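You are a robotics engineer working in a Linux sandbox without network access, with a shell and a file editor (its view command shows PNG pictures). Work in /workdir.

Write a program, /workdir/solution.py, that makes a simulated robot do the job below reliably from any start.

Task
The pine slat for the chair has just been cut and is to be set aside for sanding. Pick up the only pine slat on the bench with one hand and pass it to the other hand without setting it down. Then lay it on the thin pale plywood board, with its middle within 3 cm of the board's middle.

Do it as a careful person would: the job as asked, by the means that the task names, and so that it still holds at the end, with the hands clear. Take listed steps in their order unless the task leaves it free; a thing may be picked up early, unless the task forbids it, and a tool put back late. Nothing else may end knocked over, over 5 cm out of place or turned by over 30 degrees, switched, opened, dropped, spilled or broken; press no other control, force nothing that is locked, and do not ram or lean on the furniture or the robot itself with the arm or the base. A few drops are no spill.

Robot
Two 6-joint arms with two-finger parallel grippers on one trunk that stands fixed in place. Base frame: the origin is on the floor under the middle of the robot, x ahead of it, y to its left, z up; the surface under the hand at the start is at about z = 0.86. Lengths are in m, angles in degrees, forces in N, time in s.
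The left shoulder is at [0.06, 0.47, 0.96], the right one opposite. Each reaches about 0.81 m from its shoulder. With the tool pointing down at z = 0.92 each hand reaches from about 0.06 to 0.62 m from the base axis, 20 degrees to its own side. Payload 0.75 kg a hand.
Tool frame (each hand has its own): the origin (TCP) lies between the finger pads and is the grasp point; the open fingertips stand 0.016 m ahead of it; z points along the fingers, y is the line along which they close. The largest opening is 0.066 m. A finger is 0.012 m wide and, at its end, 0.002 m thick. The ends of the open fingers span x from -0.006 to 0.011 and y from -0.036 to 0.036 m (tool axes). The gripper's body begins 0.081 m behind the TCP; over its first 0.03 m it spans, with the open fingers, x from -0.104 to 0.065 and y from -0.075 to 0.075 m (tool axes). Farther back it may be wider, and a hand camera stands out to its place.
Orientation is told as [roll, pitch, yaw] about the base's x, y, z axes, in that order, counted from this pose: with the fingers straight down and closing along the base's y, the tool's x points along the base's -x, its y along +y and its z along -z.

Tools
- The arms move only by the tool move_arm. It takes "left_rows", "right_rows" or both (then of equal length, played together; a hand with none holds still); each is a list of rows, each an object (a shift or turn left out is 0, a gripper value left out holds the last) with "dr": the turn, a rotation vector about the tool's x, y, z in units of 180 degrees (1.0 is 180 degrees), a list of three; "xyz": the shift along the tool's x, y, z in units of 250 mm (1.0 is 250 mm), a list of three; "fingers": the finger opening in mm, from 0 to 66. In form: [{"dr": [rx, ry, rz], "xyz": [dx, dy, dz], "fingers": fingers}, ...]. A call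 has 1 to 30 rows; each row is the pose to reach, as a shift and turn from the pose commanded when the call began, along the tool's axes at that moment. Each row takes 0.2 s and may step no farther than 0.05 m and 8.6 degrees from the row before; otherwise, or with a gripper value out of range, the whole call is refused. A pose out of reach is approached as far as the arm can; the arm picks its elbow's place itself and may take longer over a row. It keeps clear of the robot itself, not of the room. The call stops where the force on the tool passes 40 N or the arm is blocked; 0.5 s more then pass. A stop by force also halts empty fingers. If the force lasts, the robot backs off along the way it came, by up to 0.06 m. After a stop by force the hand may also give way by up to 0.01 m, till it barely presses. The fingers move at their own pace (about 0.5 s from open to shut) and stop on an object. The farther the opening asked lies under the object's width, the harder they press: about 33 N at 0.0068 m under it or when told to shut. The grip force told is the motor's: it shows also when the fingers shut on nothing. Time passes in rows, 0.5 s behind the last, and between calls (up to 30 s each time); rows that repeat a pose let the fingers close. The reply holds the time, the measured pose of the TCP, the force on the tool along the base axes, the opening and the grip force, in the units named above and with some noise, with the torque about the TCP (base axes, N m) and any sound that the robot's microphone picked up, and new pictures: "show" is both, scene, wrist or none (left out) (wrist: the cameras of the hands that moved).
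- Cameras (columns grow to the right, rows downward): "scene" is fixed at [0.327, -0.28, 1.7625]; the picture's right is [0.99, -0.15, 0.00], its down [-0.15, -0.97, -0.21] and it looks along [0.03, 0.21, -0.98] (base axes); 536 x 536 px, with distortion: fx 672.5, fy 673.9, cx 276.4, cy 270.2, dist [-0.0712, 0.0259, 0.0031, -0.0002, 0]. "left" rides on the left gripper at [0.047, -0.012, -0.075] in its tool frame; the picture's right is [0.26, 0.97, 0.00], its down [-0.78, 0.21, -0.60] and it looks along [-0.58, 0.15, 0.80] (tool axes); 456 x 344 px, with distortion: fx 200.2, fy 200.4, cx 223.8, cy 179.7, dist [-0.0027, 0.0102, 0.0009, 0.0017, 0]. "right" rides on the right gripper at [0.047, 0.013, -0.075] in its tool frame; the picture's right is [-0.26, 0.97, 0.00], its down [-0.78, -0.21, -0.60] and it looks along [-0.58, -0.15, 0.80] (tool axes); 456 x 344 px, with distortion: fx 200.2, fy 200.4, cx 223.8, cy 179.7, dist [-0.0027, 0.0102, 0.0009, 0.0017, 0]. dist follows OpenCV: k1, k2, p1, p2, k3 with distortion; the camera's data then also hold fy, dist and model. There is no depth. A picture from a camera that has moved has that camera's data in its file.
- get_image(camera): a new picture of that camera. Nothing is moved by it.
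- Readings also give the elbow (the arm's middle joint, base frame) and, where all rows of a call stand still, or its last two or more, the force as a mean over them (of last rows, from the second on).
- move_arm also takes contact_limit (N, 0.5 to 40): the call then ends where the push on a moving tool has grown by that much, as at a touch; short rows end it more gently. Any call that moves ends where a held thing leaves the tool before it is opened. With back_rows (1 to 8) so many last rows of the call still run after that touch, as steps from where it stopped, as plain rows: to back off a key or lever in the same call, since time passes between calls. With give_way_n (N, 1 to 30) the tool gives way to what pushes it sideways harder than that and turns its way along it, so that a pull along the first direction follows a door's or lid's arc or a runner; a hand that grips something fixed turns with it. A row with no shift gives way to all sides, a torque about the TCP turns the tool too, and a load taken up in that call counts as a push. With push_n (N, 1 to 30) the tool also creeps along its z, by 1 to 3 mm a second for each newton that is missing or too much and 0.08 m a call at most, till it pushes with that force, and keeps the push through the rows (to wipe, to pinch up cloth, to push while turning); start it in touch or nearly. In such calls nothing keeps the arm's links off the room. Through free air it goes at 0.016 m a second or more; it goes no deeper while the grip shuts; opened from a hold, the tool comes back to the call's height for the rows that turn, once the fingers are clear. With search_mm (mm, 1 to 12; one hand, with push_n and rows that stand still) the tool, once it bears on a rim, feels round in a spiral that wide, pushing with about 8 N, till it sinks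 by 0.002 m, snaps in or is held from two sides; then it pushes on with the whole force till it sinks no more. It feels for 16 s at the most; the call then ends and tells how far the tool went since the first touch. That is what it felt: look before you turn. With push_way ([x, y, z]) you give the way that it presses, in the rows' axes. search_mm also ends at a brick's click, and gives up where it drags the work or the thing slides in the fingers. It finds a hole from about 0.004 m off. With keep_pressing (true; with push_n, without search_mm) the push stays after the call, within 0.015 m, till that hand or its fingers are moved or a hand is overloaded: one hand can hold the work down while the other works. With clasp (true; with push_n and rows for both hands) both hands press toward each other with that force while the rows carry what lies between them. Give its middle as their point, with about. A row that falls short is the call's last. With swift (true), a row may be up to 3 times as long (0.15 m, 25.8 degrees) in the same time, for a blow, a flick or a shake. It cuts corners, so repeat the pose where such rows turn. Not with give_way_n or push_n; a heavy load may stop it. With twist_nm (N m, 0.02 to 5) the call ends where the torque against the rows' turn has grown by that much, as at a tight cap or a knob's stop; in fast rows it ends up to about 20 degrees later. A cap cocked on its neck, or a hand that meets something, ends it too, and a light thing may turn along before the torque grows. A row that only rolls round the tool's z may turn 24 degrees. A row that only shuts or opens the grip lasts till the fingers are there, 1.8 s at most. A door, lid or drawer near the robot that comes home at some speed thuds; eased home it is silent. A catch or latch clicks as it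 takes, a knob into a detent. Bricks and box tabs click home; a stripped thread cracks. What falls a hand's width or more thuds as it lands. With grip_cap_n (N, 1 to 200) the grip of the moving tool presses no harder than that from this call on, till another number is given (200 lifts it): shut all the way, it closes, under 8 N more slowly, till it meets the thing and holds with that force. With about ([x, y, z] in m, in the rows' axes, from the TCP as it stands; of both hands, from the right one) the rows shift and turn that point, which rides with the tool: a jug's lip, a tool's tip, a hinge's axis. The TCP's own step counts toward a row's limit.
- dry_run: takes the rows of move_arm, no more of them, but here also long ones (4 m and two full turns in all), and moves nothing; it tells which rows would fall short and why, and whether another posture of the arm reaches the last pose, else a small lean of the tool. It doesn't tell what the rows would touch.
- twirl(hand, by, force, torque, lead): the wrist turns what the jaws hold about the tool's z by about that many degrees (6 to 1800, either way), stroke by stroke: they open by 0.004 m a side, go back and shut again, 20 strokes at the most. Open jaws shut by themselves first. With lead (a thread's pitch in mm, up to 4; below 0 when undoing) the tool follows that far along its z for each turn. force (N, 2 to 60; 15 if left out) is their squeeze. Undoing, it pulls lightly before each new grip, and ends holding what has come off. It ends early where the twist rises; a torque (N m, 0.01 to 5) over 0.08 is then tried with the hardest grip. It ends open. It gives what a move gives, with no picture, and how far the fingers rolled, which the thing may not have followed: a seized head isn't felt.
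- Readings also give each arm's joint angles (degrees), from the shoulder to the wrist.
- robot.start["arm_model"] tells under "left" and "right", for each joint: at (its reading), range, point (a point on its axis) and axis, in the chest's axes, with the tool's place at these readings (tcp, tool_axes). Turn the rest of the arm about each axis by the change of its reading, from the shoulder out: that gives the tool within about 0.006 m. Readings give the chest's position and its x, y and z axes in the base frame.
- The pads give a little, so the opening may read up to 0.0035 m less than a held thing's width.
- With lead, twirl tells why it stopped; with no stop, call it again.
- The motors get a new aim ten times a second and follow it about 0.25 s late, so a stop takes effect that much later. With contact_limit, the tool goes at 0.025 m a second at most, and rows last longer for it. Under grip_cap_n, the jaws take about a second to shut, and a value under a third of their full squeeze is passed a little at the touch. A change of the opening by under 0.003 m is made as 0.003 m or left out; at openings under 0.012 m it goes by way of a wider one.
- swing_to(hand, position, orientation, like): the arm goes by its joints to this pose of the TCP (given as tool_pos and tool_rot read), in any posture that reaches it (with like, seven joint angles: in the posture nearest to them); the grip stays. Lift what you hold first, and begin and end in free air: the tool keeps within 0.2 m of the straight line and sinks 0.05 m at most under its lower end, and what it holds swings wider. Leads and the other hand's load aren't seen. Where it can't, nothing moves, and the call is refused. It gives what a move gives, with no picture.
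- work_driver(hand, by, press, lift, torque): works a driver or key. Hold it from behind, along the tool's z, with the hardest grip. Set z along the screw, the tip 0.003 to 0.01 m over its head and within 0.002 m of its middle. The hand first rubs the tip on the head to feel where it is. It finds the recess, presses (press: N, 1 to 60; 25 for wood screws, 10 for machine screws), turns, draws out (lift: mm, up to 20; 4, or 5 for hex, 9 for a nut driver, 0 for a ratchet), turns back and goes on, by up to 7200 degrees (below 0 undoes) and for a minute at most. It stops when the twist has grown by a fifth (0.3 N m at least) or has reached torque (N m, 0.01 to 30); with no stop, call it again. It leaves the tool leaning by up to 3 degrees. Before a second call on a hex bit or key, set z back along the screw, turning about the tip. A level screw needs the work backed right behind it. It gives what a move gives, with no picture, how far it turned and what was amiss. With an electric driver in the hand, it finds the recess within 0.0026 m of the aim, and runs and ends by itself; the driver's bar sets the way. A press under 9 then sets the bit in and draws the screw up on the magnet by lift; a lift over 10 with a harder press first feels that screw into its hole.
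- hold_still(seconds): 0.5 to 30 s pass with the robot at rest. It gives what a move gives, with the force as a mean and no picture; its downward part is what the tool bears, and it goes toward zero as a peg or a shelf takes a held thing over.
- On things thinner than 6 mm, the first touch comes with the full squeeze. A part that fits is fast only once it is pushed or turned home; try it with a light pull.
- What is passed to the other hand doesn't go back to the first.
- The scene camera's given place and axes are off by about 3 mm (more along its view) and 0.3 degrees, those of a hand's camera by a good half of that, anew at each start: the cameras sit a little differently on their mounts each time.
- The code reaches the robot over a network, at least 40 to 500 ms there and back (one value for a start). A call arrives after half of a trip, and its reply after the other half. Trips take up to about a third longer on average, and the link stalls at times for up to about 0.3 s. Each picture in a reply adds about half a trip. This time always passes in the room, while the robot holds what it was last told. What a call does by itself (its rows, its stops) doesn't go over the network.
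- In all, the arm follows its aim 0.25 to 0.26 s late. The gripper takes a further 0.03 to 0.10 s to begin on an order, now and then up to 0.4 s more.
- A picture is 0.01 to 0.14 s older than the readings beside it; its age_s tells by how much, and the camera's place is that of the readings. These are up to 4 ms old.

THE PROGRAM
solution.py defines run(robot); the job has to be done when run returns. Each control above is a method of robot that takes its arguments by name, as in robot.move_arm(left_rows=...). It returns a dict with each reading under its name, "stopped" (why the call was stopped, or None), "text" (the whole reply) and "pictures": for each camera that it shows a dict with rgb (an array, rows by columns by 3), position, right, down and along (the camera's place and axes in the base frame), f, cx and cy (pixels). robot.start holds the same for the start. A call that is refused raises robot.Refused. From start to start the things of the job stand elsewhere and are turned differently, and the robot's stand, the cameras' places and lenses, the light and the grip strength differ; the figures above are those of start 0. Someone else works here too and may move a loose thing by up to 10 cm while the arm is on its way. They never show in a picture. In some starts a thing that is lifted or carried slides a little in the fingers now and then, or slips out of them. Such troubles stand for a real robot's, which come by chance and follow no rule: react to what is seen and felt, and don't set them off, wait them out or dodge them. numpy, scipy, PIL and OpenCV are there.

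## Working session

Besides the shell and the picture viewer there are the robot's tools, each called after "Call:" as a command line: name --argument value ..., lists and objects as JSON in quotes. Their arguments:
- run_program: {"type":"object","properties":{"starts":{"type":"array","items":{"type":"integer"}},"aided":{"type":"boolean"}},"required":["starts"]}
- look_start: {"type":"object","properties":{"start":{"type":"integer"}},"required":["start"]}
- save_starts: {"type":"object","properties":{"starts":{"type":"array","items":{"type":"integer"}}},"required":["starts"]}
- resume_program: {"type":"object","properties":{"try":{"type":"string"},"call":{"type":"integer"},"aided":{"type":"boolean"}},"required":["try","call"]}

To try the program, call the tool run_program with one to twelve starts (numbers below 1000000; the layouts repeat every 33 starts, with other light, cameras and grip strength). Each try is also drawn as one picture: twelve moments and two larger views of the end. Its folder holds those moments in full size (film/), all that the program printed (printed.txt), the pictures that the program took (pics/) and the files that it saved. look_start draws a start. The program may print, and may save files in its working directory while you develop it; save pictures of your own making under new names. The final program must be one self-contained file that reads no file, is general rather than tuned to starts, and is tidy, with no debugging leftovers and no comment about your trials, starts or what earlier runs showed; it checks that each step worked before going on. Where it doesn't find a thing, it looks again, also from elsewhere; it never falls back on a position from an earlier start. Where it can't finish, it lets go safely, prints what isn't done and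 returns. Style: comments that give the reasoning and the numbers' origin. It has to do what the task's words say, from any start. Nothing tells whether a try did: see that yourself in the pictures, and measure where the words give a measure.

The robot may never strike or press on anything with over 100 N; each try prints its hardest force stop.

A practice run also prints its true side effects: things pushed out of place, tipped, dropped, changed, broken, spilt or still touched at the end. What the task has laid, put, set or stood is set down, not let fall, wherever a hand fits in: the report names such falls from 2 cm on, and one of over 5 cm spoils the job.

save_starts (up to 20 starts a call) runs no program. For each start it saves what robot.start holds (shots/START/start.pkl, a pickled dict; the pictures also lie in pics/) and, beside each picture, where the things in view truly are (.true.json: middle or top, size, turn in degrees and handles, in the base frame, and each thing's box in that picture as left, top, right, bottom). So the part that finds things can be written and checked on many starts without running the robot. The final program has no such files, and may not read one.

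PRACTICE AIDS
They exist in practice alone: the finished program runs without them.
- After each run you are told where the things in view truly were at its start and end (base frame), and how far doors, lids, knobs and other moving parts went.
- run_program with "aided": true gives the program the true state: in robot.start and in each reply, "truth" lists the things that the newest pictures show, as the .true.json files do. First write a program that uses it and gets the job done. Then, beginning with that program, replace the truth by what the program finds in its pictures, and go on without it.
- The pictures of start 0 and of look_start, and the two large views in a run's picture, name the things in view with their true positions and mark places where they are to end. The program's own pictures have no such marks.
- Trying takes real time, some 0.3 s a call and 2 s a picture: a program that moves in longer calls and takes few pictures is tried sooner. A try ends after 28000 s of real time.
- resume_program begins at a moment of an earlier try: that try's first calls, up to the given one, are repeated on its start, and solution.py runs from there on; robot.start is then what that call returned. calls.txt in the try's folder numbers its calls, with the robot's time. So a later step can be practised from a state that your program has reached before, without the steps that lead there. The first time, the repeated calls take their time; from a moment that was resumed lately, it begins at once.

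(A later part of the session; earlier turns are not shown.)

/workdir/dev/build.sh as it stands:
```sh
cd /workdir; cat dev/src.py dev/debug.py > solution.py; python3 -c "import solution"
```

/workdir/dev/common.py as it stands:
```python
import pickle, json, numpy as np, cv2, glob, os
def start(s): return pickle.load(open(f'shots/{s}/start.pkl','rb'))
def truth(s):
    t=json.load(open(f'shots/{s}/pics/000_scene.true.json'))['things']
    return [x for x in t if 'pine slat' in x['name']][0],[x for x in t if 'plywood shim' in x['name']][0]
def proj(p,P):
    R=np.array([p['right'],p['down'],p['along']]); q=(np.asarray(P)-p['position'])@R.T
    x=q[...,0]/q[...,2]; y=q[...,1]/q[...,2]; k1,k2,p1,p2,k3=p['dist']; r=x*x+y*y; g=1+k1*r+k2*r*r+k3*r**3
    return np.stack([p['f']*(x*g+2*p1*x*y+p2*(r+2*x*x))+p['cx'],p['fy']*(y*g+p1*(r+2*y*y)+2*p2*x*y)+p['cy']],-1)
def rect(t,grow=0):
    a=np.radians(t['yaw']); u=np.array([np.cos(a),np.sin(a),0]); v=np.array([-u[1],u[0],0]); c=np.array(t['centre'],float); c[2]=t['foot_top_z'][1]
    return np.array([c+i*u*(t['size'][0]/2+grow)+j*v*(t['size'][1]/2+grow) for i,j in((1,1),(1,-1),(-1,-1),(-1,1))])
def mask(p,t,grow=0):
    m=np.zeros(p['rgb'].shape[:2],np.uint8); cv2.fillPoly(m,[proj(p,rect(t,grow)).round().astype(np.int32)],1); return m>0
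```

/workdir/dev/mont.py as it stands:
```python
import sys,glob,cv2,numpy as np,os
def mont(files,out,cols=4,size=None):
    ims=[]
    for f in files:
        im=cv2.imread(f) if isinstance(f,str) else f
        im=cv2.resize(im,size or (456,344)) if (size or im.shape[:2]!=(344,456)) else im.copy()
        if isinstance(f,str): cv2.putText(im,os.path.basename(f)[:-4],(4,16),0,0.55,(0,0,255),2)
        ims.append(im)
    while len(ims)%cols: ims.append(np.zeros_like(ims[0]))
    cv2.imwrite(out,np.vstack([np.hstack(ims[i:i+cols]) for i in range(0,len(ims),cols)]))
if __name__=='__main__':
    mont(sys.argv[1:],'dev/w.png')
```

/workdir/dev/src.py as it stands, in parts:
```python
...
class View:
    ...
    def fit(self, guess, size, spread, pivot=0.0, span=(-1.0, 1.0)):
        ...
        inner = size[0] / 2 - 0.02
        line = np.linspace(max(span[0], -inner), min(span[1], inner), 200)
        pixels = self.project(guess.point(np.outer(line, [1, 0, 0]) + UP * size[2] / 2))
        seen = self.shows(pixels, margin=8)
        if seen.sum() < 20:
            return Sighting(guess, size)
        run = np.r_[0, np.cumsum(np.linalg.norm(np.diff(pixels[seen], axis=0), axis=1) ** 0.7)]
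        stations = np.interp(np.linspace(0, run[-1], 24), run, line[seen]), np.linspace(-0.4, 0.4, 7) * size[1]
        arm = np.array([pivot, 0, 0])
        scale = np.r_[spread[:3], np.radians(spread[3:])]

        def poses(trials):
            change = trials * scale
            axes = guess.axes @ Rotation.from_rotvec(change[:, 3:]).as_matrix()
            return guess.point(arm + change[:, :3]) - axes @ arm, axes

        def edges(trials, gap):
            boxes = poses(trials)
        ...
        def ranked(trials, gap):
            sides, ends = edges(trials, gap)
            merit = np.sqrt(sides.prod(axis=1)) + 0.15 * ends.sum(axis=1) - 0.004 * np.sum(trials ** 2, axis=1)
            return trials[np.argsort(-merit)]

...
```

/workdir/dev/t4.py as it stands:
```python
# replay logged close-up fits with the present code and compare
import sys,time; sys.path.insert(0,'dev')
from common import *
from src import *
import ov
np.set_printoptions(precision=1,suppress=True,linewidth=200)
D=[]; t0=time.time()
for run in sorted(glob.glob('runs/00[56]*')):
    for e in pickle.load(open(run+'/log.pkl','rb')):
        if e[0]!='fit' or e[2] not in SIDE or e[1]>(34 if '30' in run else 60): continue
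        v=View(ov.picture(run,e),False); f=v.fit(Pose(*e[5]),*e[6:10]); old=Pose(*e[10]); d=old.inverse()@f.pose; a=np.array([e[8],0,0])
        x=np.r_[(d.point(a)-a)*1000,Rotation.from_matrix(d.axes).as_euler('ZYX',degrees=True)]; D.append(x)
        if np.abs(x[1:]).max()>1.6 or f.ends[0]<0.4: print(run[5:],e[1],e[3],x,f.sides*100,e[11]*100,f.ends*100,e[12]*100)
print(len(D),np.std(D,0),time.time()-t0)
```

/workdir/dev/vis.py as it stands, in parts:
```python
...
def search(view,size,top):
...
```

```bash
cd /workdir; python3 - <<'E'
s=open('dev/src.py').read()
s=s.replace("+ 0.15 * ends.sum(axis=1) -","+ ends @ end_weights -")
s=s.replace("        arm = np.array([pivot, 0, 0])\n","        end_weights = 0.15 * (np.abs(span[::-1]) > size[0] / 2)\n        arm = np.array([pivot, 0, 0])\n")
open('dev/src.py','w').write(s)
E
sh dev/build.sh; python3 dev/t4.py | tail -22
```

```text
005_start16 10 take<pick [-0.  -0.   0.1  0.2 -0.9 -2.1] [72.2 78.7] [74.7 78.6] [72.1  0. ] [0. 0.]
005_start16 20 take<hand_over [-0.3  0.1  0.6 -0.2  0.2 -0.1] [78.9 82.7] [79.1 82.6] [25.8 49.4] [22.3 46.9]
005_start16 39 regard_grip<lay_down [-0.1 -0.4  1.6 -0.3 -1.4 -0.9] [55.1 52.3] [58.1 50.5] [43.9  0. ] [0. 0.]
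006_start13 17 regard_grip<hand_over [ 0.8  0.1  0.5 -0.1  0.1  1.9] [55.9 68.8] [50.7 71.4] [71.3  0. ] [68.8  0. ]
006_start17 8 take<pick [-18.6  -0.1   0.    0.1  -1.6  -1.1] [78.9 80.7] [78.5 79.8] [81.7  0. ] [73.7  0. ]
006_start17 19 regard_grip<hand_over [ 5.6  1.3  5.9  1.5 -7.4 -0.1] [48.7 44.9] [50.2 49.8] [72.3  0. ] [15.1  0. ]
006_start17 22 take<hand_over [37.5  0.2  0.2 -0.7  2.5  1.2] [77.1 74.2] [70.4 74.5] [63.2 12.8] [62.4 47. ]
006_start17 24 take<hand_over [-0.6 -0.1 -2.   0.  -2.3 -0.2] [59.2 70.8] [49.  64.5] [70.6  0. ] [62.7  0. ]
006_start17 30 take<hand_over [23.5 -0.4  1.2 -0.7 -1.7  1.2] [64.8 73.2] [55.2 64.8] [12.9  0. ] [65.9  0. ]
006_start17 32 take<hand_over [36.  -0.2  0.2 -0.5 -0.   0.7] [65.9 73.1] [57.9 65.4] [37.1  0. ] [70.2  0. ]
006_start2 14 regard_grip<pick [-8.2  0.1  0.2  0.1 -0.3 -0.3] [66.4 66. ] [62.6 67.6] [31.1  0. ] [29.1  0. ]
006_start2 16 regard_grip<hand_over [ 5.2  0.9  2.7  0.5 -2.   3.5] [42.5 58.3] [43.1 58.5] [81.5  0. ] [40.7  0. ]
006_start2 19 take<hand_over [ 1.4 -0.1 -1.  -0.2 -0.6 -0.8] [75.5 77.6] [74.1 76.8] [18.2 53.3] [19.4 52.3]
006_start2 21 take<hand_over [23.7 -0.1  0.1 -0.  -2.   0.4] [77.  79.3] [60.4 62.8] [73.2  0. ] [21.2  0. ]
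006_start2 43 regard_grip<recover [ 5.9 -0.2  0.4  0.1  0.3 -2.5] [62.4 52.2] [61.9 49.7] [44.2  0. ] [42.2  0. ]
006_start21 16 regard_grip<pick [-7.  -0.1  0.4 -0.1 -0.2  0.8] [68.2 67.5] [62.5 67. ] [37.4  0. ] [33.2  0. ]
006_start21 30 take<hand_over [23.2 -0.   0.  -0.2 -0.6  0.8] [75.2 76.6] [72.3 62.8] [35.4  0. ] [73.1  0. ]
006_start30 14 regard_grip<pick [-6.3 -0.1  0.1 -0.  -0.2  0.3] [62.5 60.6] [63.3 58.9] [34.3  0. ] [32.  0.]
006_start30 23 take<hand_over [ 7.1  0.  -0.2 -0.2 -0.8  2.1] [73.9 75.4] [72.2 72.4] [69.  0.] [63.  0.]
76 [11.   0.2  0.9  0.3  1.1  0.9] 10.449064016342163
```

Call:
run_program --starts '[91,42,13,21,84]' --aided true

```text
start 91: the program ran to its end; ended at 19 s after 5 calls; force stops 0; side effects: none; picture: runs/010_start91/film.png
truly, at the start (base frame, m): rough cut pine slat middle [0.47, -0.166, 0.87], turned -22.0 degrees; plywood shim middle [0.413, 0.015, 0.864], turned -93.0 degrees; spare clamp pad middle [0.525, 0.187, 0.974], turned -65.0 degrees; steel lacing needle middle [0.629, -0.618, 0.863], turned 90.0 degrees; white pail middle [0.63, 0.228, 0.903], turned -90.0 degrees; filler tub lid middle [0.632, 0.365, 0.972], turned -60.0 degrees; wood filler tub middle [0.632, 0.365, 0.917], turned -60.0 degrees; lacing cord middle [0.751, -0.712, 0.863]; pine offcut middle [0.715, -0.9, 0.87], turned -70.0 degrees
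truly, at the end (base frame, m): rough cut pine slat middle [0.47, -0.166, 0.87], turned -22.0 degrees; plywood shim middle [0.413, 0.015, 0.864], turned -93.0 degrees; alcohol bottle cap middle [0.61, 0.475, 1.014], turned -55.0 degrees; spare clamp pad middle [0.525, 0.187, 0.974], turned -65.0 degrees; filler tub lid middle [0.632, 0.365, 0.972], turned -60.0 degrees; rubbing alcohol bottle middle [0.61, 0.475, 0.939], turned -55.0 degrees; toolbox latch middle [0.613, 0.593, 1.009], turned to 0.0 degrees (shut 0.0, open 100.0); wood filler tub middle [0.632, 0.365, 0.917], turned -60.0 degrees; toolbox handle middle [0.617, 0.658, 1.072], turned to -0.0 degrees (shut 0.0, open 90.0); white pail middle [0.63, 0.228, 0.903], turned -90.0 degrees; toolbox lid middle [0.62, 0.7, 1.049], turned to -0.0 degrees (shut 0.0, open 105.0)
truly, parts that move: toolbox latch turns from 0 (shut) to 100 (open) degrees: 0 at the start, 0 to 0 on the way, 0 at the end; toolbox handle turns from 0 (shut) to 90 (open) degrees: -0 at the start, -0 to -0 on the way, -0 at the end; toolbox lid turns from 0 (shut) to 105 (open) degrees: -0 at the start, -0 to -0 on the way, -0 at the end
Not done: the slat is out of the right hand's reach

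start 42: the program ran to its end; ended at 163 s after 86 calls; force stops 3, the hardest at 46 N; side effects: held slat is still touched; picture: runs/010_start42/film.png
truly, at the start (base frame, m): rough cut pine slat middle [0.478, -0.208, 0.87], turned -22.0 degrees; plywood shim middle [0.455, -0.005, 0.864], turned 107.0 degrees; spare clamp pad middle [0.525, 0.188, 0.974], turned -65.0 degrees; white pail middle [0.63, 0.228, 0.903], turned -90.0 degrees; filler tub lid middle [0.632, 0.365, 0.972], turned -60.0 degrees; wood filler tub middle [0.632, 0.365, 0.917], turned -60.0 degrees; steel lacing needle middle [0.629, -0.618, 0.863], turned 90.0 degrees; bar clamp middle [0.737, 0.371, 1.029], turned 39.0 degrees; bar clamp jaw middle [0.729, 0.365, 0.934], slid to -0.0006 (shut -0.016, open 0.227); bar clamp middle [0.757, 0.347, 1.027], turned 35.0 degrees; bar clamp jaw middle [0.748, 0.341, 0.928], slid to -0.0006 (shut -0.01, open 0.23); grey shop rag middle [0.748, 0.034, 0.874], its own corners [[0.674, 0.096, 0.88], [0.727, 0.035, 0.861], [0.785, -0.052, 0.861], [0.824, 0.068, 0.872]], 40% lying open; bar clamp screw handle middle [0.763, 0.393, 0.983], turned to 0.0 degrees (shut -180.0, open 1440.0)
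truly, at the end (base frame, m): rough cut pine slat middle [0.465, 0.002, 0.939], turned 83.0 degrees; plywood shim middle [0.455, -0.005, 0.864], turned 107.0 degrees; spare clamp pad middle [0.525, 0.188, 0.974], turned -65.0 degrees; white pail middle [0.63, 0.228, 0.903], turned -90.0 degrees; grey shop rag middle [0.748, 0.034, 0.874], its own corners [[0.674, 0.096, 0.88], [0.727, 0.035, 0.861], [0.785, -0.052, 0.861], [0.824, 0.068, 0.872]], 40% lying open; filler tub lid middle [0.632, 0.365, 0.972], turned -60.0 degrees; wood filler tub middle [0.632, 0.365, 0.917], turned -60.0 degrees; bar clamp middle [0.757, 0.347, 1.027], turned 35.0 degrees; bar clamp jaw middle [0.748, 0.341, 0.928], slid to -0.0006 (shut -0.01, open 0.23); bar clamp middle [0.737, 0.371, 1.029], turned 39.0 degrees; bar clamp jaw middle [0.729, 0.365, 0.934], slid to -0.0006 (shut -0.016, open 0.227); vacuum nozzle middle [0.83, -0.155, 0.887], turned -90.0 degrees; bar clamp screw handle middle [0.785, 0.366, 0.977], turned to 0.0 degrees (shut -180.0, open 1440.0); spindle middle [0.785, 0.366, 0.912], slid to 0.0 (shut -0.002, open 0.013); spindle middle [0.763, 0.393, 0.918], slid to 0.0 (shut -0.002, open 0.013)
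truly, parts that move: bar clamp jaw slides from -16 (shut) to 227 (open) mm: -0.6 at the start, -0.6 to -0.6 on the way, -0.6 at the end; bar clamp jaw slides from -10 (shut) to 230 (open) mm: -0.6 at the start, -0.6 to -0.6 on the way, -0.6 at the end; bar clamp screw handle turns from -180 (shut) to 1440 (open) degrees: 0 at the start, 0 to 0 on the way, 0 at the end; toolbox latch turns from 0 (shut) to 100 (open) degrees: 0 at the start, 0 to 0 on the way, 0 at the end; toolbox handle turns from 0 (shut) to 90 (open) degrees: -0 at the start, -0 to -0 on the way, -0 at the end; bar clamp screw handle turns from -180 (shut) to 1440 (open) degrees: 0 at the start, 0 to 0 on the way, 0 at the end; bar clamp screw handle turns from -180 (shut) to 1440 (open) degrees: 0 at the start, 0 to 0 on the way, 0 at the end; spindle slides from -2 (shut) to 13 (open) mm: 0 at the start, 0 to 0 on the way, 0 at the end
Setback: the left hand does not come to rest round the slat
Setback: the board is not where it was
Setback: the arm did not get to its goal
Setback: the arm did not get to its goal
Setback: the arm did not get to its goal
Not done: too many setbacks

start 13: the program ran to its end; ended at 90 s after 50 calls; force stops 0; side effects: none; picture: runs/010_start13/film.png
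truly, at the start (base frame, m): rough cut pine slat middle [0.536, -0.109, 0.87], turned -22.0 degrees; plywood shim middle [0.554, 0.062, 0.864], turned -90.0 degrees; spare clamp pad middle [0.575, 0.188, 0.974], turned -65.0 degrees; white pail middle [0.68, 0.228, 0.903], turned -90.0 degrees; filler tub lid middle [0.682, 0.365, 0.972], turned -60.0 degrees; steel lacing needle middle [0.679, -0.618, 0.863], turned 90.0 degrees; wood filler tub middle [0.682, 0.365, 0.917], turned -60.0 degrees
truly, at the end (base frame, m): rough cut pine slat middle [0.561, 0.062, 0.879], turned -168.0 degrees; plywood shim middle [0.553, 0.062, 0.864], turned -90.0 degrees; spare clamp pad middle [0.575, 0.188, 0.974], turned -65.0 degrees; filler tub lid middle [0.682, 0.365, 0.972], turned -60.0 degrees; rubbing alcohol bottle middle [0.66, 0.475, 0.939], turned -55.0 degrees; wood filler tub middle [0.682, 0.365, 0.917], turned -60.0 degrees
truly, parts that move: toolbox latch turns from 0 (shut) to 100 (open) degrees: 0 at the start, 0 to 0 on the way, 0 at the end; bar clamp jaw slides from -10 (shut) to 230 (open) mm: -0.6 at the start, -0.6 to -0.6 on the way, -0.6 at the end; bar clamp jaw slides from -16 (shut) to 227 (open) mm: -0.6 at the start, -0.6 to -0.6 on the way, -0.6 at the end
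Done.

start 21: the program ran to its end; ended at 89 s after 48 calls; force stops 0; side effects: none; picture: runs/010_start21/film.png
truly, at the start (base frame, m): rough cut pine slat middle [0.526, -0.227, 0.87], turned -22.0 degrees; plywood shim middle [0.416, 0.007, 0.864], turned 119.0 degrees; spare clamp pad middle [0.475, 0.187, 0.974], turned -65.0 degrees; white pail middle [0.58, 0.228, 0.903], turned -90.0 degrees; filler tub lid middle [0.582, 0.365, 0.972], turned -60.0 degrees; wood filler tub middle [0.582, 0.365, 0.917], turned -60.0 degrees; steel lacing needle middle [0.579, -0.618, 0.863], turned 90.0 degrees; rubbing alcohol bottle middle [0.56, 0.475, 0.939], turned -55.0 degrees; bar clamp middle [0.687, 0.371, 1.029], turned 39.0 degrees; bar clamp jaw middle [0.679, 0.364, 0.934], slid to -0.0006 (shut -0.016, open 0.227); bar clamp middle [0.707, 0.347, 1.027], turned 35.0 degrees; bar clamp jaw middle [0.698, 0.341, 0.928], slid to -0.0006 (shut -0.01, open 0.23); lacing cord middle [0.701, -0.712, 0.863]; grey shop rag middle [0.698, 0.034, 0.874], its own corners [[0.624, 0.095, 0.88], [0.677, 0.035, 0.861], [0.735, -0.052, 0.861], [0.774, 0.068, 0.872]], 40% lying open; bar clamp screw handle middle [0.713, 0.392, 0.983], turned to 0.0 degrees (shut -180.0, open 1440.0); pine offcut middle [0.665, -0.9, 0.87], turned -70.0 degrees
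truly, at the end (base frame, m): rough cut pine slat middle [0.425, 0.011, 0.879], turned -161.0 degrees; plywood shim middle [0.416, 0.007, 0.864], turned 119.0 degrees; spare clamp pad middle [0.475, 0.187, 0.974], turned -65.0 degrees; filler tub lid middle [0.582, 0.365, 0.972], turned -60.0 degrees; rubbing alcohol bottle middle [0.56, 0.475, 0.939], turned -55.0 degrees; wood filler tub middle [0.582, 0.365, 0.917], turned -60.0 degrees; white pail middle [0.58, 0.228, 0.903], turned -90.0 degrees; blue spray bottle middle [0.644, 0.513, 0.976], turned -166.0 degrees; bar clamp middle [0.687, 0.371, 1.029], turned 39.0 degrees; bar clamp jaw middle [0.679, 0.364, 0.934], slid to -0.0006 (shut -0.016, open 0.227); steel lacing needle middle [0.579, -0.618, 0.863], turned 90.0 degrees; bar clamp middle [0.707, 0.347, 1.027], turned 35.0 degrees; bar clamp jaw middle [0.698, 0.341, 0.928], slid to -0.0006 (shut -0.01, open 0.23)
truly, parts that move: bar clamp jaw slides from -16 (shut) to 227 (open) mm: -0.6 at the start, -0.6 to -0.6 on the way, -0.6 at the end; bar clamp jaw slides from -10 (shut) to 230 (open) mm: -0.6 at the start, -0.6 to -0.6 on the way, -0.6 at the end; bar clamp screw handle turns from -180 (shut) to 1440 (open) degrees: 0 at the start, 0 to 0 on the way, 0 at the end; bar clamp screw handle turns from -180 (shut) to 1440 (open) degrees: 0 at the start, 0 to 0 on the way, 0 at the end; bar clamp screw handle turns from -180 (shut) to 1440 (open) degrees: 0 at the start, 0 to 0 on the way, 0 at the end; toolbox latch turns from 0 (shut) to 100 (open) degrees: 0 at the start, 0 to 0 on the way, 0 at the end; toolbox handle turns from 0 (shut) to 90 (open) degrees: -0 at the start, -0 to -0 on the way, -0 at the end; blue spray bottle trigger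 turns from 0 (shut) to 22 (open) degrees: -0 at the start, -0 to -0 on the way, -0 at the end
Done.

start 84: the program ran to its end; ended at 103 s after 48 calls; force stops 0; side effects: none; picture: runs/010_start84/film.png
truly, at the start (base frame, m): rough cut pine slat middle [0.544, -0.096, 0.87], turned -22.0 degrees; plywood shim middle [0.554, 0.112, 0.864], turned -90.0 degrees; spare clamp pad middle [0.575, 0.237, 0.974], turned -65.0 degrees; filler tub lid middle [0.682, 0.415, 0.972], turned -60.0 degrees; white pail middle [0.68, 0.278, 0.903], turned -90.0 degrees; alcohol bottle cap middle [0.66, 0.525, 1.014], turned -55.0 degrees; wood filler tub middle [0.682, 0.415, 0.917], turned -60.0 degrees; rubbing alcohol bottle middle [0.66, 0.525, 0.939], turned -55.0 degrees; bar clamp middle [0.787, 0.421, 1.029], turned 39.0 degrees; bar clamp jaw middle [0.779, 0.414, 0.934], slid to -0.0006 (shut -0.016, open 0.227)
truly, at the end (base frame, m): rough cut pine slat middle [0.563, 0.113, 0.879], turned -158.0 degrees; plywood shim middle [0.553, 0.112, 0.864], turned -90.0 degrees; spare clamp pad middle [0.575, 0.237, 0.974], turned -65.0 degrees; filler tub lid middle [0.682, 0.415, 0.972], turned -60.0 degrees; rubbing alcohol bottle middle [0.66, 0.525, 0.939], turned -55.0 degrees; wood filler tub middle [0.682, 0.415, 0.917], turned -60.0 degrees
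truly, parts that move: bar clamp jaw slides from -16 (shut) to 227 (open) mm: -0.6 at the start, -0.6 to -0.6 on the way, -0.6 at the end; bar clamp jaw slides from -10 (shut) to 230 (open) mm: -0.6 at the start, -0.6 to -0.6 on the way, -0.6 at the end
Done.
```

```bash
cd /workdir; cut -c1-200 runs/010_start91/trace.txt; cut -c1-190 runs/010_start42/trace.txt | sed -n '1,9p;22,78p'; python3 dev/ov.py 010_start91 010_start42:2,4,5; cp dev/w.png dev/w1.png
```

```text
  1 t2 rise<park Rx4 [ 334.5 -707.4 1052. ] [1.8 2.5 0. ] F[-1.8 -0.2 -7.8] w66.0 g0 S[0.47, -0.166, 0.87] y-22.0 t0 B[0.413, 0.015, 0.864] y-93.0
  2 t4 park<survey Lx9 [ 294.   399.2 1098.8] [-0.2  0.2  0.1] F[11.  -4.   6.3] w66.0 g0 Rx9 [ 288.8 -399.7 1096.3] [-1.4 -0.6  0.1] F[-3.2 -2.  -8.5] w66.0 g0 S[0.47, -0.166, 0.87] y-22.0 t0
  3 scene  S[0.47, -0.166, 0.87] y-22.0 t0
  3    find hand [270. 140.   9.] q0.21 sides[43.7 21.5] ends[0.  7.5] at[867.7 449.3 864.5] 63.8
  3    find hand [300.  38.  20.] q0.37 sides[50.9 32.9] ends[29.7 32.1] at[855.9 -94.9 870. ] 87.4
  3    find hand [300.  20.  38.] q0.54 sides[63.2 63.1] ends[40.3 37. ] at[851.1 -88.5 879. ] 89.1
  4 t17 hand_views<survey Rx13 [ 424.8 -194.7 1104.8] [ -0.5 -31.5  79.7] F[-12.3  -6.9  -8.4] w66.0 g0 S[0.47, -0.166, 0.87] y-22.0 t0
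  5 handview  S[0.47, -0.166, 0.87] y-22.0 t0
  5    find hand [270. 140.   9.] q0.74 sides[72.3 75. ] ends[75. 74.] at[412.3  15.9 863.6] -3.9
  5    find hand [300.  38.  20.] q0.49 sides[69.6 37.9] ends[76.4 25.1] at[444.2 334.6 870. ] 3.5
  5    find hand [300.  20.  38.] q0.40 sides[66.6 21. ] ends[79.9 27.2] at[428.1 295.7 879. ] -0.0
Not done: the slat is out of the right hand's reach
  1 t1 rise<park Lx4 [ 373.1  188.1 1056.9] [1. 1. 0.] F[-11.7   9.7  -9.7] w66.0 g0 S[0.478, -0.208, 0.87] y-22.0 t0 B[0.455, -0.005, 0.864] y107.0
  2 t3 rise<park Rx4 [ 323.5 -719.5 1051.3] [ 2.1  2.3 -0.1] F[-1.2  0.6 -8.1] w66.0 g0 S[0.478, -0.208, 0.87] y-22.0 t0
  3 t5 park<survey Lx10 [ 294.7  398.6 1099.4] [-0.5 -0.2  0.1] F[11.1 -4.9  6.5] w66.0 g0 Rx10 [ 288.6 -400.5 1099.2] [-1.5 -0.6  0.1] F[ -3.7  -2.2 -10. ] w66.0 g0 S[0.478, -0.208, 0.87] y
  4 scene  S[0.478, -0.208, 0.87] y-22.0 t0
  4    find scene [270. 140.   9.] q0.25 sides[28.  24.1] ends[31.1 17.1] at[623.3 191.5 864.5] 36.9
  4    find scene [300.  38.  20.] q0.42 sides[56.4 43.7] ends[24.2 38.4] at[ 863.6 -100.5  870. ] 88.7
  4    find scene [300.  20.  38.] q0.43 sides[43.2 50.5] ends[60.  20.9] at[851.5 -89.8 879. ] -93.5
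  5 t17 hand_views<survey Rx13 [ 425.4 -196.1 1102.6] [ -0.3 -31.5  79.8] F[-13.9  -6.1  -8.9] w66.0 g0 S[0.478, -0.208, 0.87] y-22.0 t0
  6 handview  S[0.478, -0.208, 0.87] y-22.0 t0
 14 t44 take<pick Rx1 [ 431.7 -197.3  910.2] [ -1.1 -30.5 -24. ] F[-11.3 -10.1   0.9] w66.0 g0 S[0.478, -0.208, 0.87] y-22.0 t0
 15    fit right S take<pick sides[80.  79.8] ends[65.  0.] d[ 6.2  0.2 -0.3] ypr[ 0.1  0.2 -0.1] tcp[-67.6  -4.2  42.7] [  1.1 -30.4  -1.1]
 16 t46 take<pick Rx4 [ 445.3 -195.5  880.8] [  0.  -30.1 -24.9] F[-5.9 -4.4  3.1] w66.0 g0 S[0.478, -0.208, 0.87] y-22.0 t0
 17    fit right S take<pick sides[76.5 77.7] ends[78.5  0. ] d[ 4.7  1.1 -0.8] ypr[ 0.1 -0.4 -0.4] tcp[-54.4   0.9  14. ] [ -0.2 -29.5   0.5]
 18 t49 fingers<take Rx4 [ 446.8 -194.9  880.6] [  0.4 -30.2 -25. ] F[-4.  -1.5  3.7] w37.2 g32 S[0.479, -0.206, 0.87] y-22.0 t0
 19 t51 pick<advance Rx7 [ 445.  -196.4  949.6] [ -2.2 -29.2 -23.7] F[ 0.4 -0.2 -9.8] w37.2 g32 S[0.478, -0.208, 0.936] y-22.0 t4
 20 t52 pick<advance Rx4 [ 446.6 -195.2  969.6] [  0.2 -29.9 -25.1] F[ 0.3 -0.4 -9.8] w37.2 g32 S[0.48, -0.207, 0.957] y-22.0 t3
 21    fit right S regard_grip<pick sides[71.9 71.3] ends[51.9  0. ] d[ 4.4  0.2 -3.1] ypr[-0.3  2.6 -0.2] tcp[-54.   -0.3  14.3] [  0.2 -32.6   0.2]
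 22 t59 carry<hand_over Rx25 [ 409.4 -140.1  992.3] [ -1.9 -34.1  91.3] F[-14.7  -7.8  -4.5] w37.2 g33 S[0.411, -0.098, 0.98] y90.0 t6
 23 t60 carry<hand_over Rx4 [ 412.2 -139.8  974.3] [ -0.1 -32.6  90.5] F[-13.2  -9.1  -3.2] w37.2 g33 S[0.413, -0.098, 0.961] y91.0 t6
 24    fit right S regard_grip<hand_over sides[43.7 61.7] ends[77.2  0. ] d[-0.5  0.7 -1.4] ypr[0.2 6.5 0.8] tcp[-50.3  -0.8  15.6] [  0.8 -39.1  -0.9]
 25 t64 take<hand_over Lx15 [ 409.7   73.4 1060.4] [ -0.3 -36.1 -89.5] F[-15.5  12.4  -7.5] w66.0 g0 S[0.414, -0.097, 0.962] y91.0 t6
 26 t66 take<hand_over Lx4 [ 412.8   68.9 1022.4] [  0.2 -36.5 -90.1] F[ 4.3 -1.8  7.9] w66.0 g0 S[0.414, -0.097, 0.962] y91.0 t6
 27    fit left S take<hand_over sides[72.8 75. ] ends[66.8 61.2] d[17.  -5.4 -4.2] ypr[-3.   3.5  0.6] tcp[-174.4    1.1   84.5] [  2.7 -33.7  -0.2]
 28 t69 take<hand_over Lx7 [404.6 -26.3 982.9] [ -0.1 -32.9 -92.8] F[-17.7  20.4  -6.3] w66.0 g0 S[0.414, -0.097, 0.962] y91.0 t6
 29    fit left S take<hand_over sides[75.3 72.3] ends[36.7 15. ] d[25.2  4.6  5.9] ypr[0.5 0.6 0.2] tcp[-107.3   -5.9   34. ] [ -0.1 -30.4  -0.7]
 30 t71 take<hand_over Lx4 [409.2 -28.4 995.6] [  0.5 -32.4 -92.9] F[-19.4  19.7  -6.9] w66.0 g0 S[0.414, -0.097, 0.962] y91.0 t6
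 31    fit left S take<hand_over sides[76.4 73.4] ends[69.3  0. ] d[18.5  1.7 -0.1] ypr[ 0.4  0.9 -0.1] tcp[-99.3  -2.7  46.2] [ -0.6 -30.8  -0.1]
 32 t73 take<hand_over Lx4 [414.8 -38.3 965.8] [  0.6 -32.1 -92.2] F[ 2.2 -0.8  5.2] w66.0 g0 S[0.414, -0.097, 0.962] y91.0 t6
 33    fit left S take<hand_over sides[76.8 63.9] ends[35.7  0. ] d[15.8 -1.6 -0.1] ypr[-0.1 -1.  -0.2] tcp[-87.7   4.5  14.5] [  0.  -29.2   0.3]
 34 t75 take<hand_over Lx1 [411.8 -39.9 956.5] [  0.2 -32.  -92. ] F[  9.6 -10.4   5.1] w66.0 g0 S[0.414, -0.096, 0.962] y91.0 t6
 35    fit left S take<hand_over sides[71.8 71.7] ends[24.8  0. ] d[14.3 -0.7  0.4] ypr[-0.3 -0.3  0.1] tcp[-84.7   1.7   5.7] [  0.7 -29.1  -0.3]
 36 t77 take<hand_over Lx1 [407.9 -39.9 950.6] [ -0.5 -32.2 -92.3] F[ 15.6 -17.    4.1] w66.0 g0 S[0.414, -0.096, 0.962] y91.0 t6
 37    fit left S take<hand_over sides[69.1 72.1] ends[ 9.2 12.7] d[23.7 -0.8  0.1] ypr[-0.1 -0.4  0.5] tcp[-94.2  -1.3   0. ] [  0.7 -29.   -1.7]
 38 t79 take<hand_over Lx1 [408.9 -39.7 953.2] [  0.5 -32.8 -93. ] F[ 20.8 -23.3   1.9] w66.0 g0 S[0.414, -0.096, 0.961] y91.0 t6
 39    fit left S take<hand_over sides[70.7 73.7] ends[26.  0.] d[14.3  0.5 -0.4] ypr[ 0.1  0.2 -0.5] tcp[-85.   -0.    4.8] [ -0.3 -29.7   0.1]
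Setback: the left hand does not come to rest round the slat
 40 t81 let_go<recover Lx6 [ 407.7  -17.1 1022.7] [  0.4 -32.6 -92.7] F[-0.1 -0.8 -8.5] w66.0 g0 S[0.414, -0.096, 0.961] y91.0 t6
 41 t83 rise<park Lx4 [ 402.5  -10.3 1059.8] [  0.4 -32.6 -92.6] F[ -1.8   1.7 -10. ] w66.0 g0 S[0.414, -0.096, 0.961] y91.0 t6
 42 t86 park<recover Lx15 [ 290.8  402.4 1106.3] [-2.6 -1.4 -0.2] F[12.3 -4.1  6.8] w66.0 g0 S[0.414, -0.096, 0.96] y91.0 t6
 43 t88 rise<recover Rx4 [ 412.4 -138.6  992.4] [  1.9 -31.5  89.6] F[-0.3 -0.2 -9.9] w37.2 g33 S[0.412, -0.096, 0.979] y91.0 t6
 44    fit right S regard_grip<recover sides[42.5 58.6] ends[77.8  0. ] d[ 2.9 -0.   1.2] ypr[ 0.1 -1.1  1. ] tcp[-51.6  -0.5  14.5] [  1.4 -38.   -2.2]
 45 t90 carry<hand_over Rx4 [ 412.3 -136.3  980.1] [ -2.4 -37.9  91.8] F[15.3 10.2 -0.4] w37.2 g33 S[0.414, -0.094, 0.971] y91.0 t5
 46    fit right S regard_grip<hand_over sides[45.5 55.7] ends[75.5  0. ] d[28.5 -0.  -1.1] ypr[-0.2  2.7  0.8] tcp[-78.2  -0.4  14.2] [  2.4 -40.7  -3.3]
 47 t94 take<hand_over Lx14 [ 412.1   75.7 1060.2] [ -0.1 -32.  -89.6] F[-16.6  13.8 -10.8] w66.0 g0 S[0.414, -0.094, 0.971] y90.0 t5
 48 t96 take<hand_over Lx4 [ 413.6   68.7 1043.8] [  0.  -32.9 -90.2] F[ 3.8 -2.   6.5] w66.0 g0 S[0.414, -0.095, 0.971] y90.0 t5
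 49    fit left S take<hand_over sides[72.7 76.1] ends[23.2 53.4] d[21.9 -3.6 -3. ] ypr[-3.4  3.2  1. ] tcp[-179.1   -1.1   83.9] [  3.8 -33.2  -0.8]
 50 t98 take<hand_over Lx7 [ 408.3  -23.6 1000.6] [  0.  -29.6 -93.7] F[-19.2  22.2  -8.7] w66.0 g0 S[0.414, -0.095, 0.971] y90.0 t5
 51    fit left S take<hand_over sides[76.4 75.5] ends[26. 11.] d[20.1  4.1  4.9] ypr[1.3 1.9 0.4] tcp[-107.8   -4.1   36. ] [ -1.  -31.9  -1. ]
 52 t101 take<hand_over Lx4 [ 412.1  -26.  1010.2] [  1.2 -27.9 -93.1] F[-19.6  24.1  -9.2] w66.0 g0 S[0.414, -0.095, 0.972] y90.0 t5
 53    fit left S take<hand_over sides[76.5 76.3] ends[36.4  8.6] d[24.6  1.1  0.3] ypr[ 0.3  1.3 -0.1] tcp[-111.4   -1.    44.6] [ -0.8 -31.4   0.2]
 54 t103 take<hand_over Lx4 [414.  -35.5 978. ] [  0.9 -26.4 -92. ] F[-19.2  22.5  -7.9] w66.0 g0 S[0.414, -0.095, 0.972] y90.0 t5
 55    fit left S take<hand_over sides[76.1 74.8] ends[48.9 13.3] d[22.5 -1.4  1.1] ypr[-0.4 -1.2 -0.2] tcp[-98.    1.6  10.5] [  0.6 -28.5  -0.1]
 56 t106 fingers<take Lx4 [413.7 -35.6 976.7] [  0.7 -26.2 -92.1] F[-14.   16.7  -0.8] w38.8 g33 S[0.414, -0.096, 0.972] y90.0 t5
 57 t108 fingers<let_go Rx4 [ 412.  -138.   981.2] [ -2.7 -38.1  91.7] F[-3.6 -2.5 -2.2] w66.0 g0 S[0.414, -0.095, 0.964] y90.0 t8
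 58 t110 let_go<hand_over Rx6 [ 409.1 -163.4 1048. ] [ -1.9 -38.6  91.4] F[-0.5  0.7 -9.1] w66.0 g0 S[0.414, -0.096, 0.964] y90.0 t8
 59 t113 park<hand_over Rx15 [ 287.5 -399.3 1104.1] [ 0.9 -1.3  0.3] F[ 3.6  1.9 -3.6] w66.0 g0 S[0.414, -0.096, 0.964] y90.0 t8
 60    fit left S regard_grip<hand_over sides[64. 54.] ends[56.5  0. ] d[ 4.1 -0.7 -0.7] ypr[-0.6  6.6  0.2] tcp[-80.7   0.7  11.5] [  0.8 -36.6  -0.3]
 61 t119 lay_down<advance Lx20 [368.3  17.8 969.3] [ -0.4 -36.3   1.7] F[-7.9 20.4  0.4] w37.2 g28 S[0.429, 0.026, 0.947] y-176.0 t8
 62 t120 carry<lay_down Lx4 [371.8  14.2 937.3] [ -1.1 -37.1   2.6] F[ 1.2 -4.2  5.3] w37.2 g28 S[0.432, 0.024, 0.911] y-175.0 t11
 63    fit left S regard_grip<lay_down sides[52.  52.9] ends[77.4 13.6] d[29.4  1.  -2.7] ypr[ 0.9  8.9 -1. ] tcp[-106.5   -0.     9.4] [ -1.1 -45.5   1.1]
 64 t124 hand_views<watch Rx13 [ 390.9 -181.6 1102.2] [ -0.3 -31.6  79.4] F[-11.7  -7.1  -7.4] w66.0 g0 S[0.432, 0.025, 0.909] y-175.0 t11
 65 handview  S[0.432, 0.025, 0.909] y-175.0 t11
 65    find hand [270. 140.   9.] q0.60 sides[50.8 68.1] ends[61.9 65.8] at[448.2  -2.9 842. ] 14.0
Setback: the board is not where it was
 66 t132 park<recover Rx13 [ 295.7 -395.1 1097.7] [0.4 0.  0.8] F[9.3 3.9 4.8] w66.0 g0 S[0.432, 0.025, 0.907] y-175.0 t11
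 67 t134 rise<recover Lx5 [372.2  14.4 984.1] [  2.4 -36.2   0.3] F[-0.8  0.9 -3.7] w37.2 g28 S[0.432, 0.023, 0.957] y-176.0 t11
```

View /workdir/dev/w1.png

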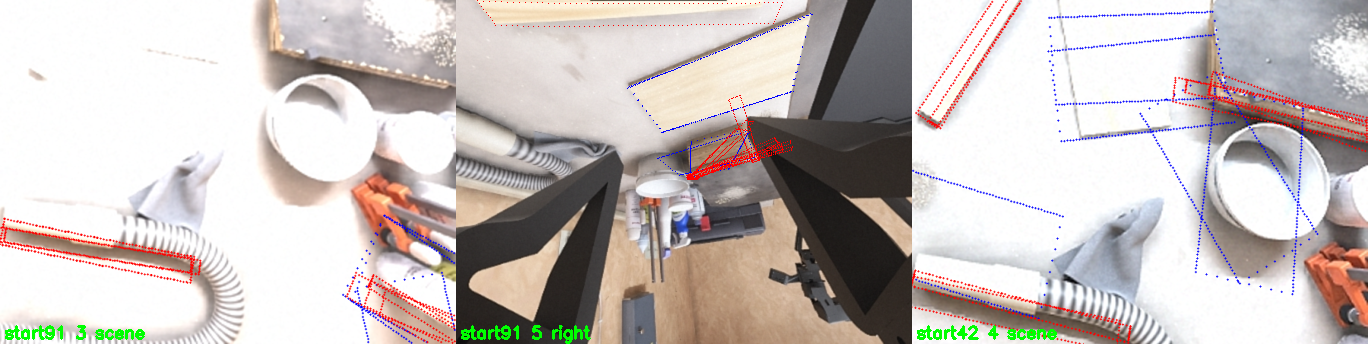

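```bash
cd /workdir; cut -c1-190 runs/010_start42/trace.txt | sed -n '10,18p;79,110p'; python3 dev/ov.py 010_start42:6,24,60,63,65,68,72,73; cp dev/w.png dev/w1.png; python3 - <<'E'
import pickle,glob,numpy as np
for run in sorted(glob.glob('runs/0[01]*')):
    try: tr=open(run+'/trace.txt').read().splitlines()
    except: continue
    import re
    o=[]
    for l in tr:
        if 'regard_grip' in l and 'fit' in l:
            m=re.search(r'tcp\[(.*?)\] \[(.*?)\]',l); t=[float(x) for x in m.group(1).split()]; a=[float(x) for x in m.group(2).split()]
            o.append(f"{l.split()[2][0]}{t[2]:.0f}/{-a[1]:.0f}")
    print(run[5:],*o[:7])
E
```

```text
  6    find hand [270. 140.   9.] q0.70 sides[73.  69.7] ends[75.8 58.4] at[449.9 -10.4 850.9] 15.5
  6    find hand [300.  38.  20.] q0.48 sides[40.  40.7] ends[78.6 58.8] at[496.5 268.7 870. ] 48.6
  6    find hand [300.  20.  38.] q0.40 sides[63.1 21.3] ends[79.9 27.1] at[434.4 302.  879. ] 0.0
  7 t28 hand_views<survey Rx7 [ 465.1 -370.3 1099.2] [  0.2 -32.2  80. ] F[-14.9   0.6  -8.3] w66.0 g0 S[0.478, -0.208, 0.87] y-22.0 t0
  8 handview  S[0.478, -0.208, 0.87] y-22.0 t0
  8    find hand [270. 140.   9.] q0.67 sides[55.8 75.1] ends[73.7 72.3] at[446.8   2.9 849.3] 15.8
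  8    find hand [300.  38.  20.] q0.77 sides[74.5 80. ] ends[77.3 74.7] at[ 463.6 -195.2  870. ] -26.1
  9 t38 take<pick Rx16 [ 326.5 -129.9 1058.5] [ -0.2 -30.6 -25.7] F[ -6.3 -16.1  -6.8] w66.0 g0 S[0.478, -0.208, 0.87] y-22.0 t0
 10 t39 take<pick Rx5 [ 325.5 -123.4  956.5] [  0.7 -29.8 -26.9] F[1.8 2.7 6.5] w66.0 g0 S[0.478, -0.208, 0.87] y-22.0 t0
 68    fit left S regard_grip<recover sides[53.9 64.4] ends[80.7 11.2] d[30.   1.3  1.3] ypr[-0.7  0.1 -1.7] tcp[-105.3   -1.9    8.1] [ -2.2 -45.5   3.6]
 69 t140 lay_down<advance Lx23 [460.2  60.8 989.8] [   5.1  -47.2 -106.6] F[-20.7  11.8  -4.7] w37.2 g28 S[0.455, -0.001, 0.997] y80.0 t6
 70 t141 lay_down<advance Lx4 [462.7  59.7 975.7] [   4.5  -46.4 -106.4] F[-2.6  2.   4.9] w37.4 g28 S[0.458, -0.002, 0.972] y81.0 t4
 71 t142 carry<lay_down Lx4 [466.   59.1 959. ] [   5.6  -47.  -105.9] F[-0.4  3.4 29.1] w37.2 g28 S[0.464, 0.0, 0.942] y82.0 t17
 72 t144 carry<lay_down Lx4 [466.2  58.9 959.4] [   5.4  -47.2 -105.3] F[-3.4  1.2 -0.1] w37.2 g28 S[0.465, -0.001, 0.943] y83.0 t17 STOP stopped in row 4 (left hand): the force on the tool 
 73 t145 carry<lay_down Lx4 [465.7  59.1 960.1] [   6.5  -47.4 -106.7] F[10.2 -2.9 25.5] w37.2 g28 S[0.464, -0.001, 0.944] y83.0 t17
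Setback: the arm did not get to its goal
 74 t146 rise<recover Lx4 [462.1  60.6 972.1] [   3.4  -45.4 -105.7] F[-13.6   9.7  -6.4] w37.2 g28 S[0.457, 0.002, 0.953] y80.0 t19
 75 t148 rise<recover Lx4 [466.   58.1 991.7] [   4.1  -46.4 -105.4] F[ -2.4  -0.1 -10.4] w37.2 g28 S[0.462, -0.001, 0.975] y81.0 t18
 76    fit left S regard_grip<recover sides[30. 30.] ends[30.  22.7] d[14.9  0.5  0.7] ypr[ 0.4  1.6 -0.8] tcp[-90.4  -2.4   6.9] [ -3.5 -47.1   4.8]
 77 t150 lay_down<advance Lx4 [463.4  60.3 981.6] [   4.5  -46.1 -106.2] F[ 21.2 -13.   -0.4] w37.2 g28 S[0.459, 0.003, 0.959] y81.0 t22
 78 t152 carry<lay_down Lx4 [464.3  59.9 959.6] [   7.1  -46.8 -107.3] F[ 9.3 -2.4 16.5] w37.2 g28 S[0.463, 0.002, 0.938] y83.0 t22
 79 t153 carry<lay_down Lx4 [464.6  59.9 959.9] [   7.7  -47.  -107.7] F[-8.8  9.4 29.4] w37.2 g28 S[0.464, 0.002, 0.938] y83.0 t21
 80 t154 carry<lay_down Lx4 [464.4  59.9 959.9] [   7.2  -47.  -107.2] F[-1.6  0.3 -0.1] w37.2 g28 S[0.464, 0.002, 0.938] y83.0 t21 STOP stopped in row 4 (left hand): the force on the tool p
Setback: the arm did not get to its goal
 81 t156 rise<recover Lx4 [464.1  60.2 988.9] [   4.8  -46.4 -105.6] F[ -2.7   0.5 -11.5] w37.2 g28 S[0.461, 0.002, 0.967] y82.0 t22
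 82    fit left S regard_grip<recover sides[24.9 82.7] ends[27.8 13.1] d[ 0.8 -0.3 -0.3] ypr[-2.1 23.   1.1] tcp[-79.2  -1.5   7.4] [  2.7 -68.5   0.7]
 83 t158 lay_down<advance Lx4 [463.5  60.6 989.4] [   5.9  -46.2 -107.2] F[ 9.7 -5.5  2.6] w37.2 g28 S[0.46, 0.003, 0.967] y81.0 t22
 84 t160 carry<lay_down Lx5 [465.7  60.4 959.2] [   6.6  -46.8 -106.9] F[ 8.8 -1.3 22.5] w37.2 g28 S[0.464, 0.002, 0.938] y83.0 t22
 85 t161 carry<lay_down Lx4 [466.   60.4 960.2] [   6.6  -47.3 -106.3] F[-4.5  2.  -0.8] w37.2 g28 S[0.466, 0.002, 0.939] y83.0 t21 STOP stopped in row 4 (left hand): the force on the tool p
 86 t163 carry<lay_down Lx4 [465.8  60.3 960. ] [   7.2  -47.1 -107.3] F[-4.9  5.5 19.7] w37.2 g28 S[0.465, 0.002, 0.939] y83.0 t21
Setback: the arm did not get to its goal
Not done: too many setbacks
006_start13 r13/30 r14/29 l11/29 l11/31 l11/31 l10/30 l10/31
006_start17 r14/28 r16/30 l15/44 l16/44
006_start2 r11/30 r11/29 l13/31 l12/30 l13/30 l12/30 l12/30
006_start21 r12/30 r11/29 l15/28 l16/25 l15/24 l15/25 l14/22
006_start25
006_start30 r12/34 r11/34 l10/33
010_start13 r13/30 r14/29 l12/32 l9/36
010_start21 r12/28 r13/35 l15/31 l15/34
010_start42 r14/33 r16/39 r14/38 r14/41 l12/37 l9/46 l8/46
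010_start84 r11/30 r11/29 l12/29 l12/37
010_start91
```

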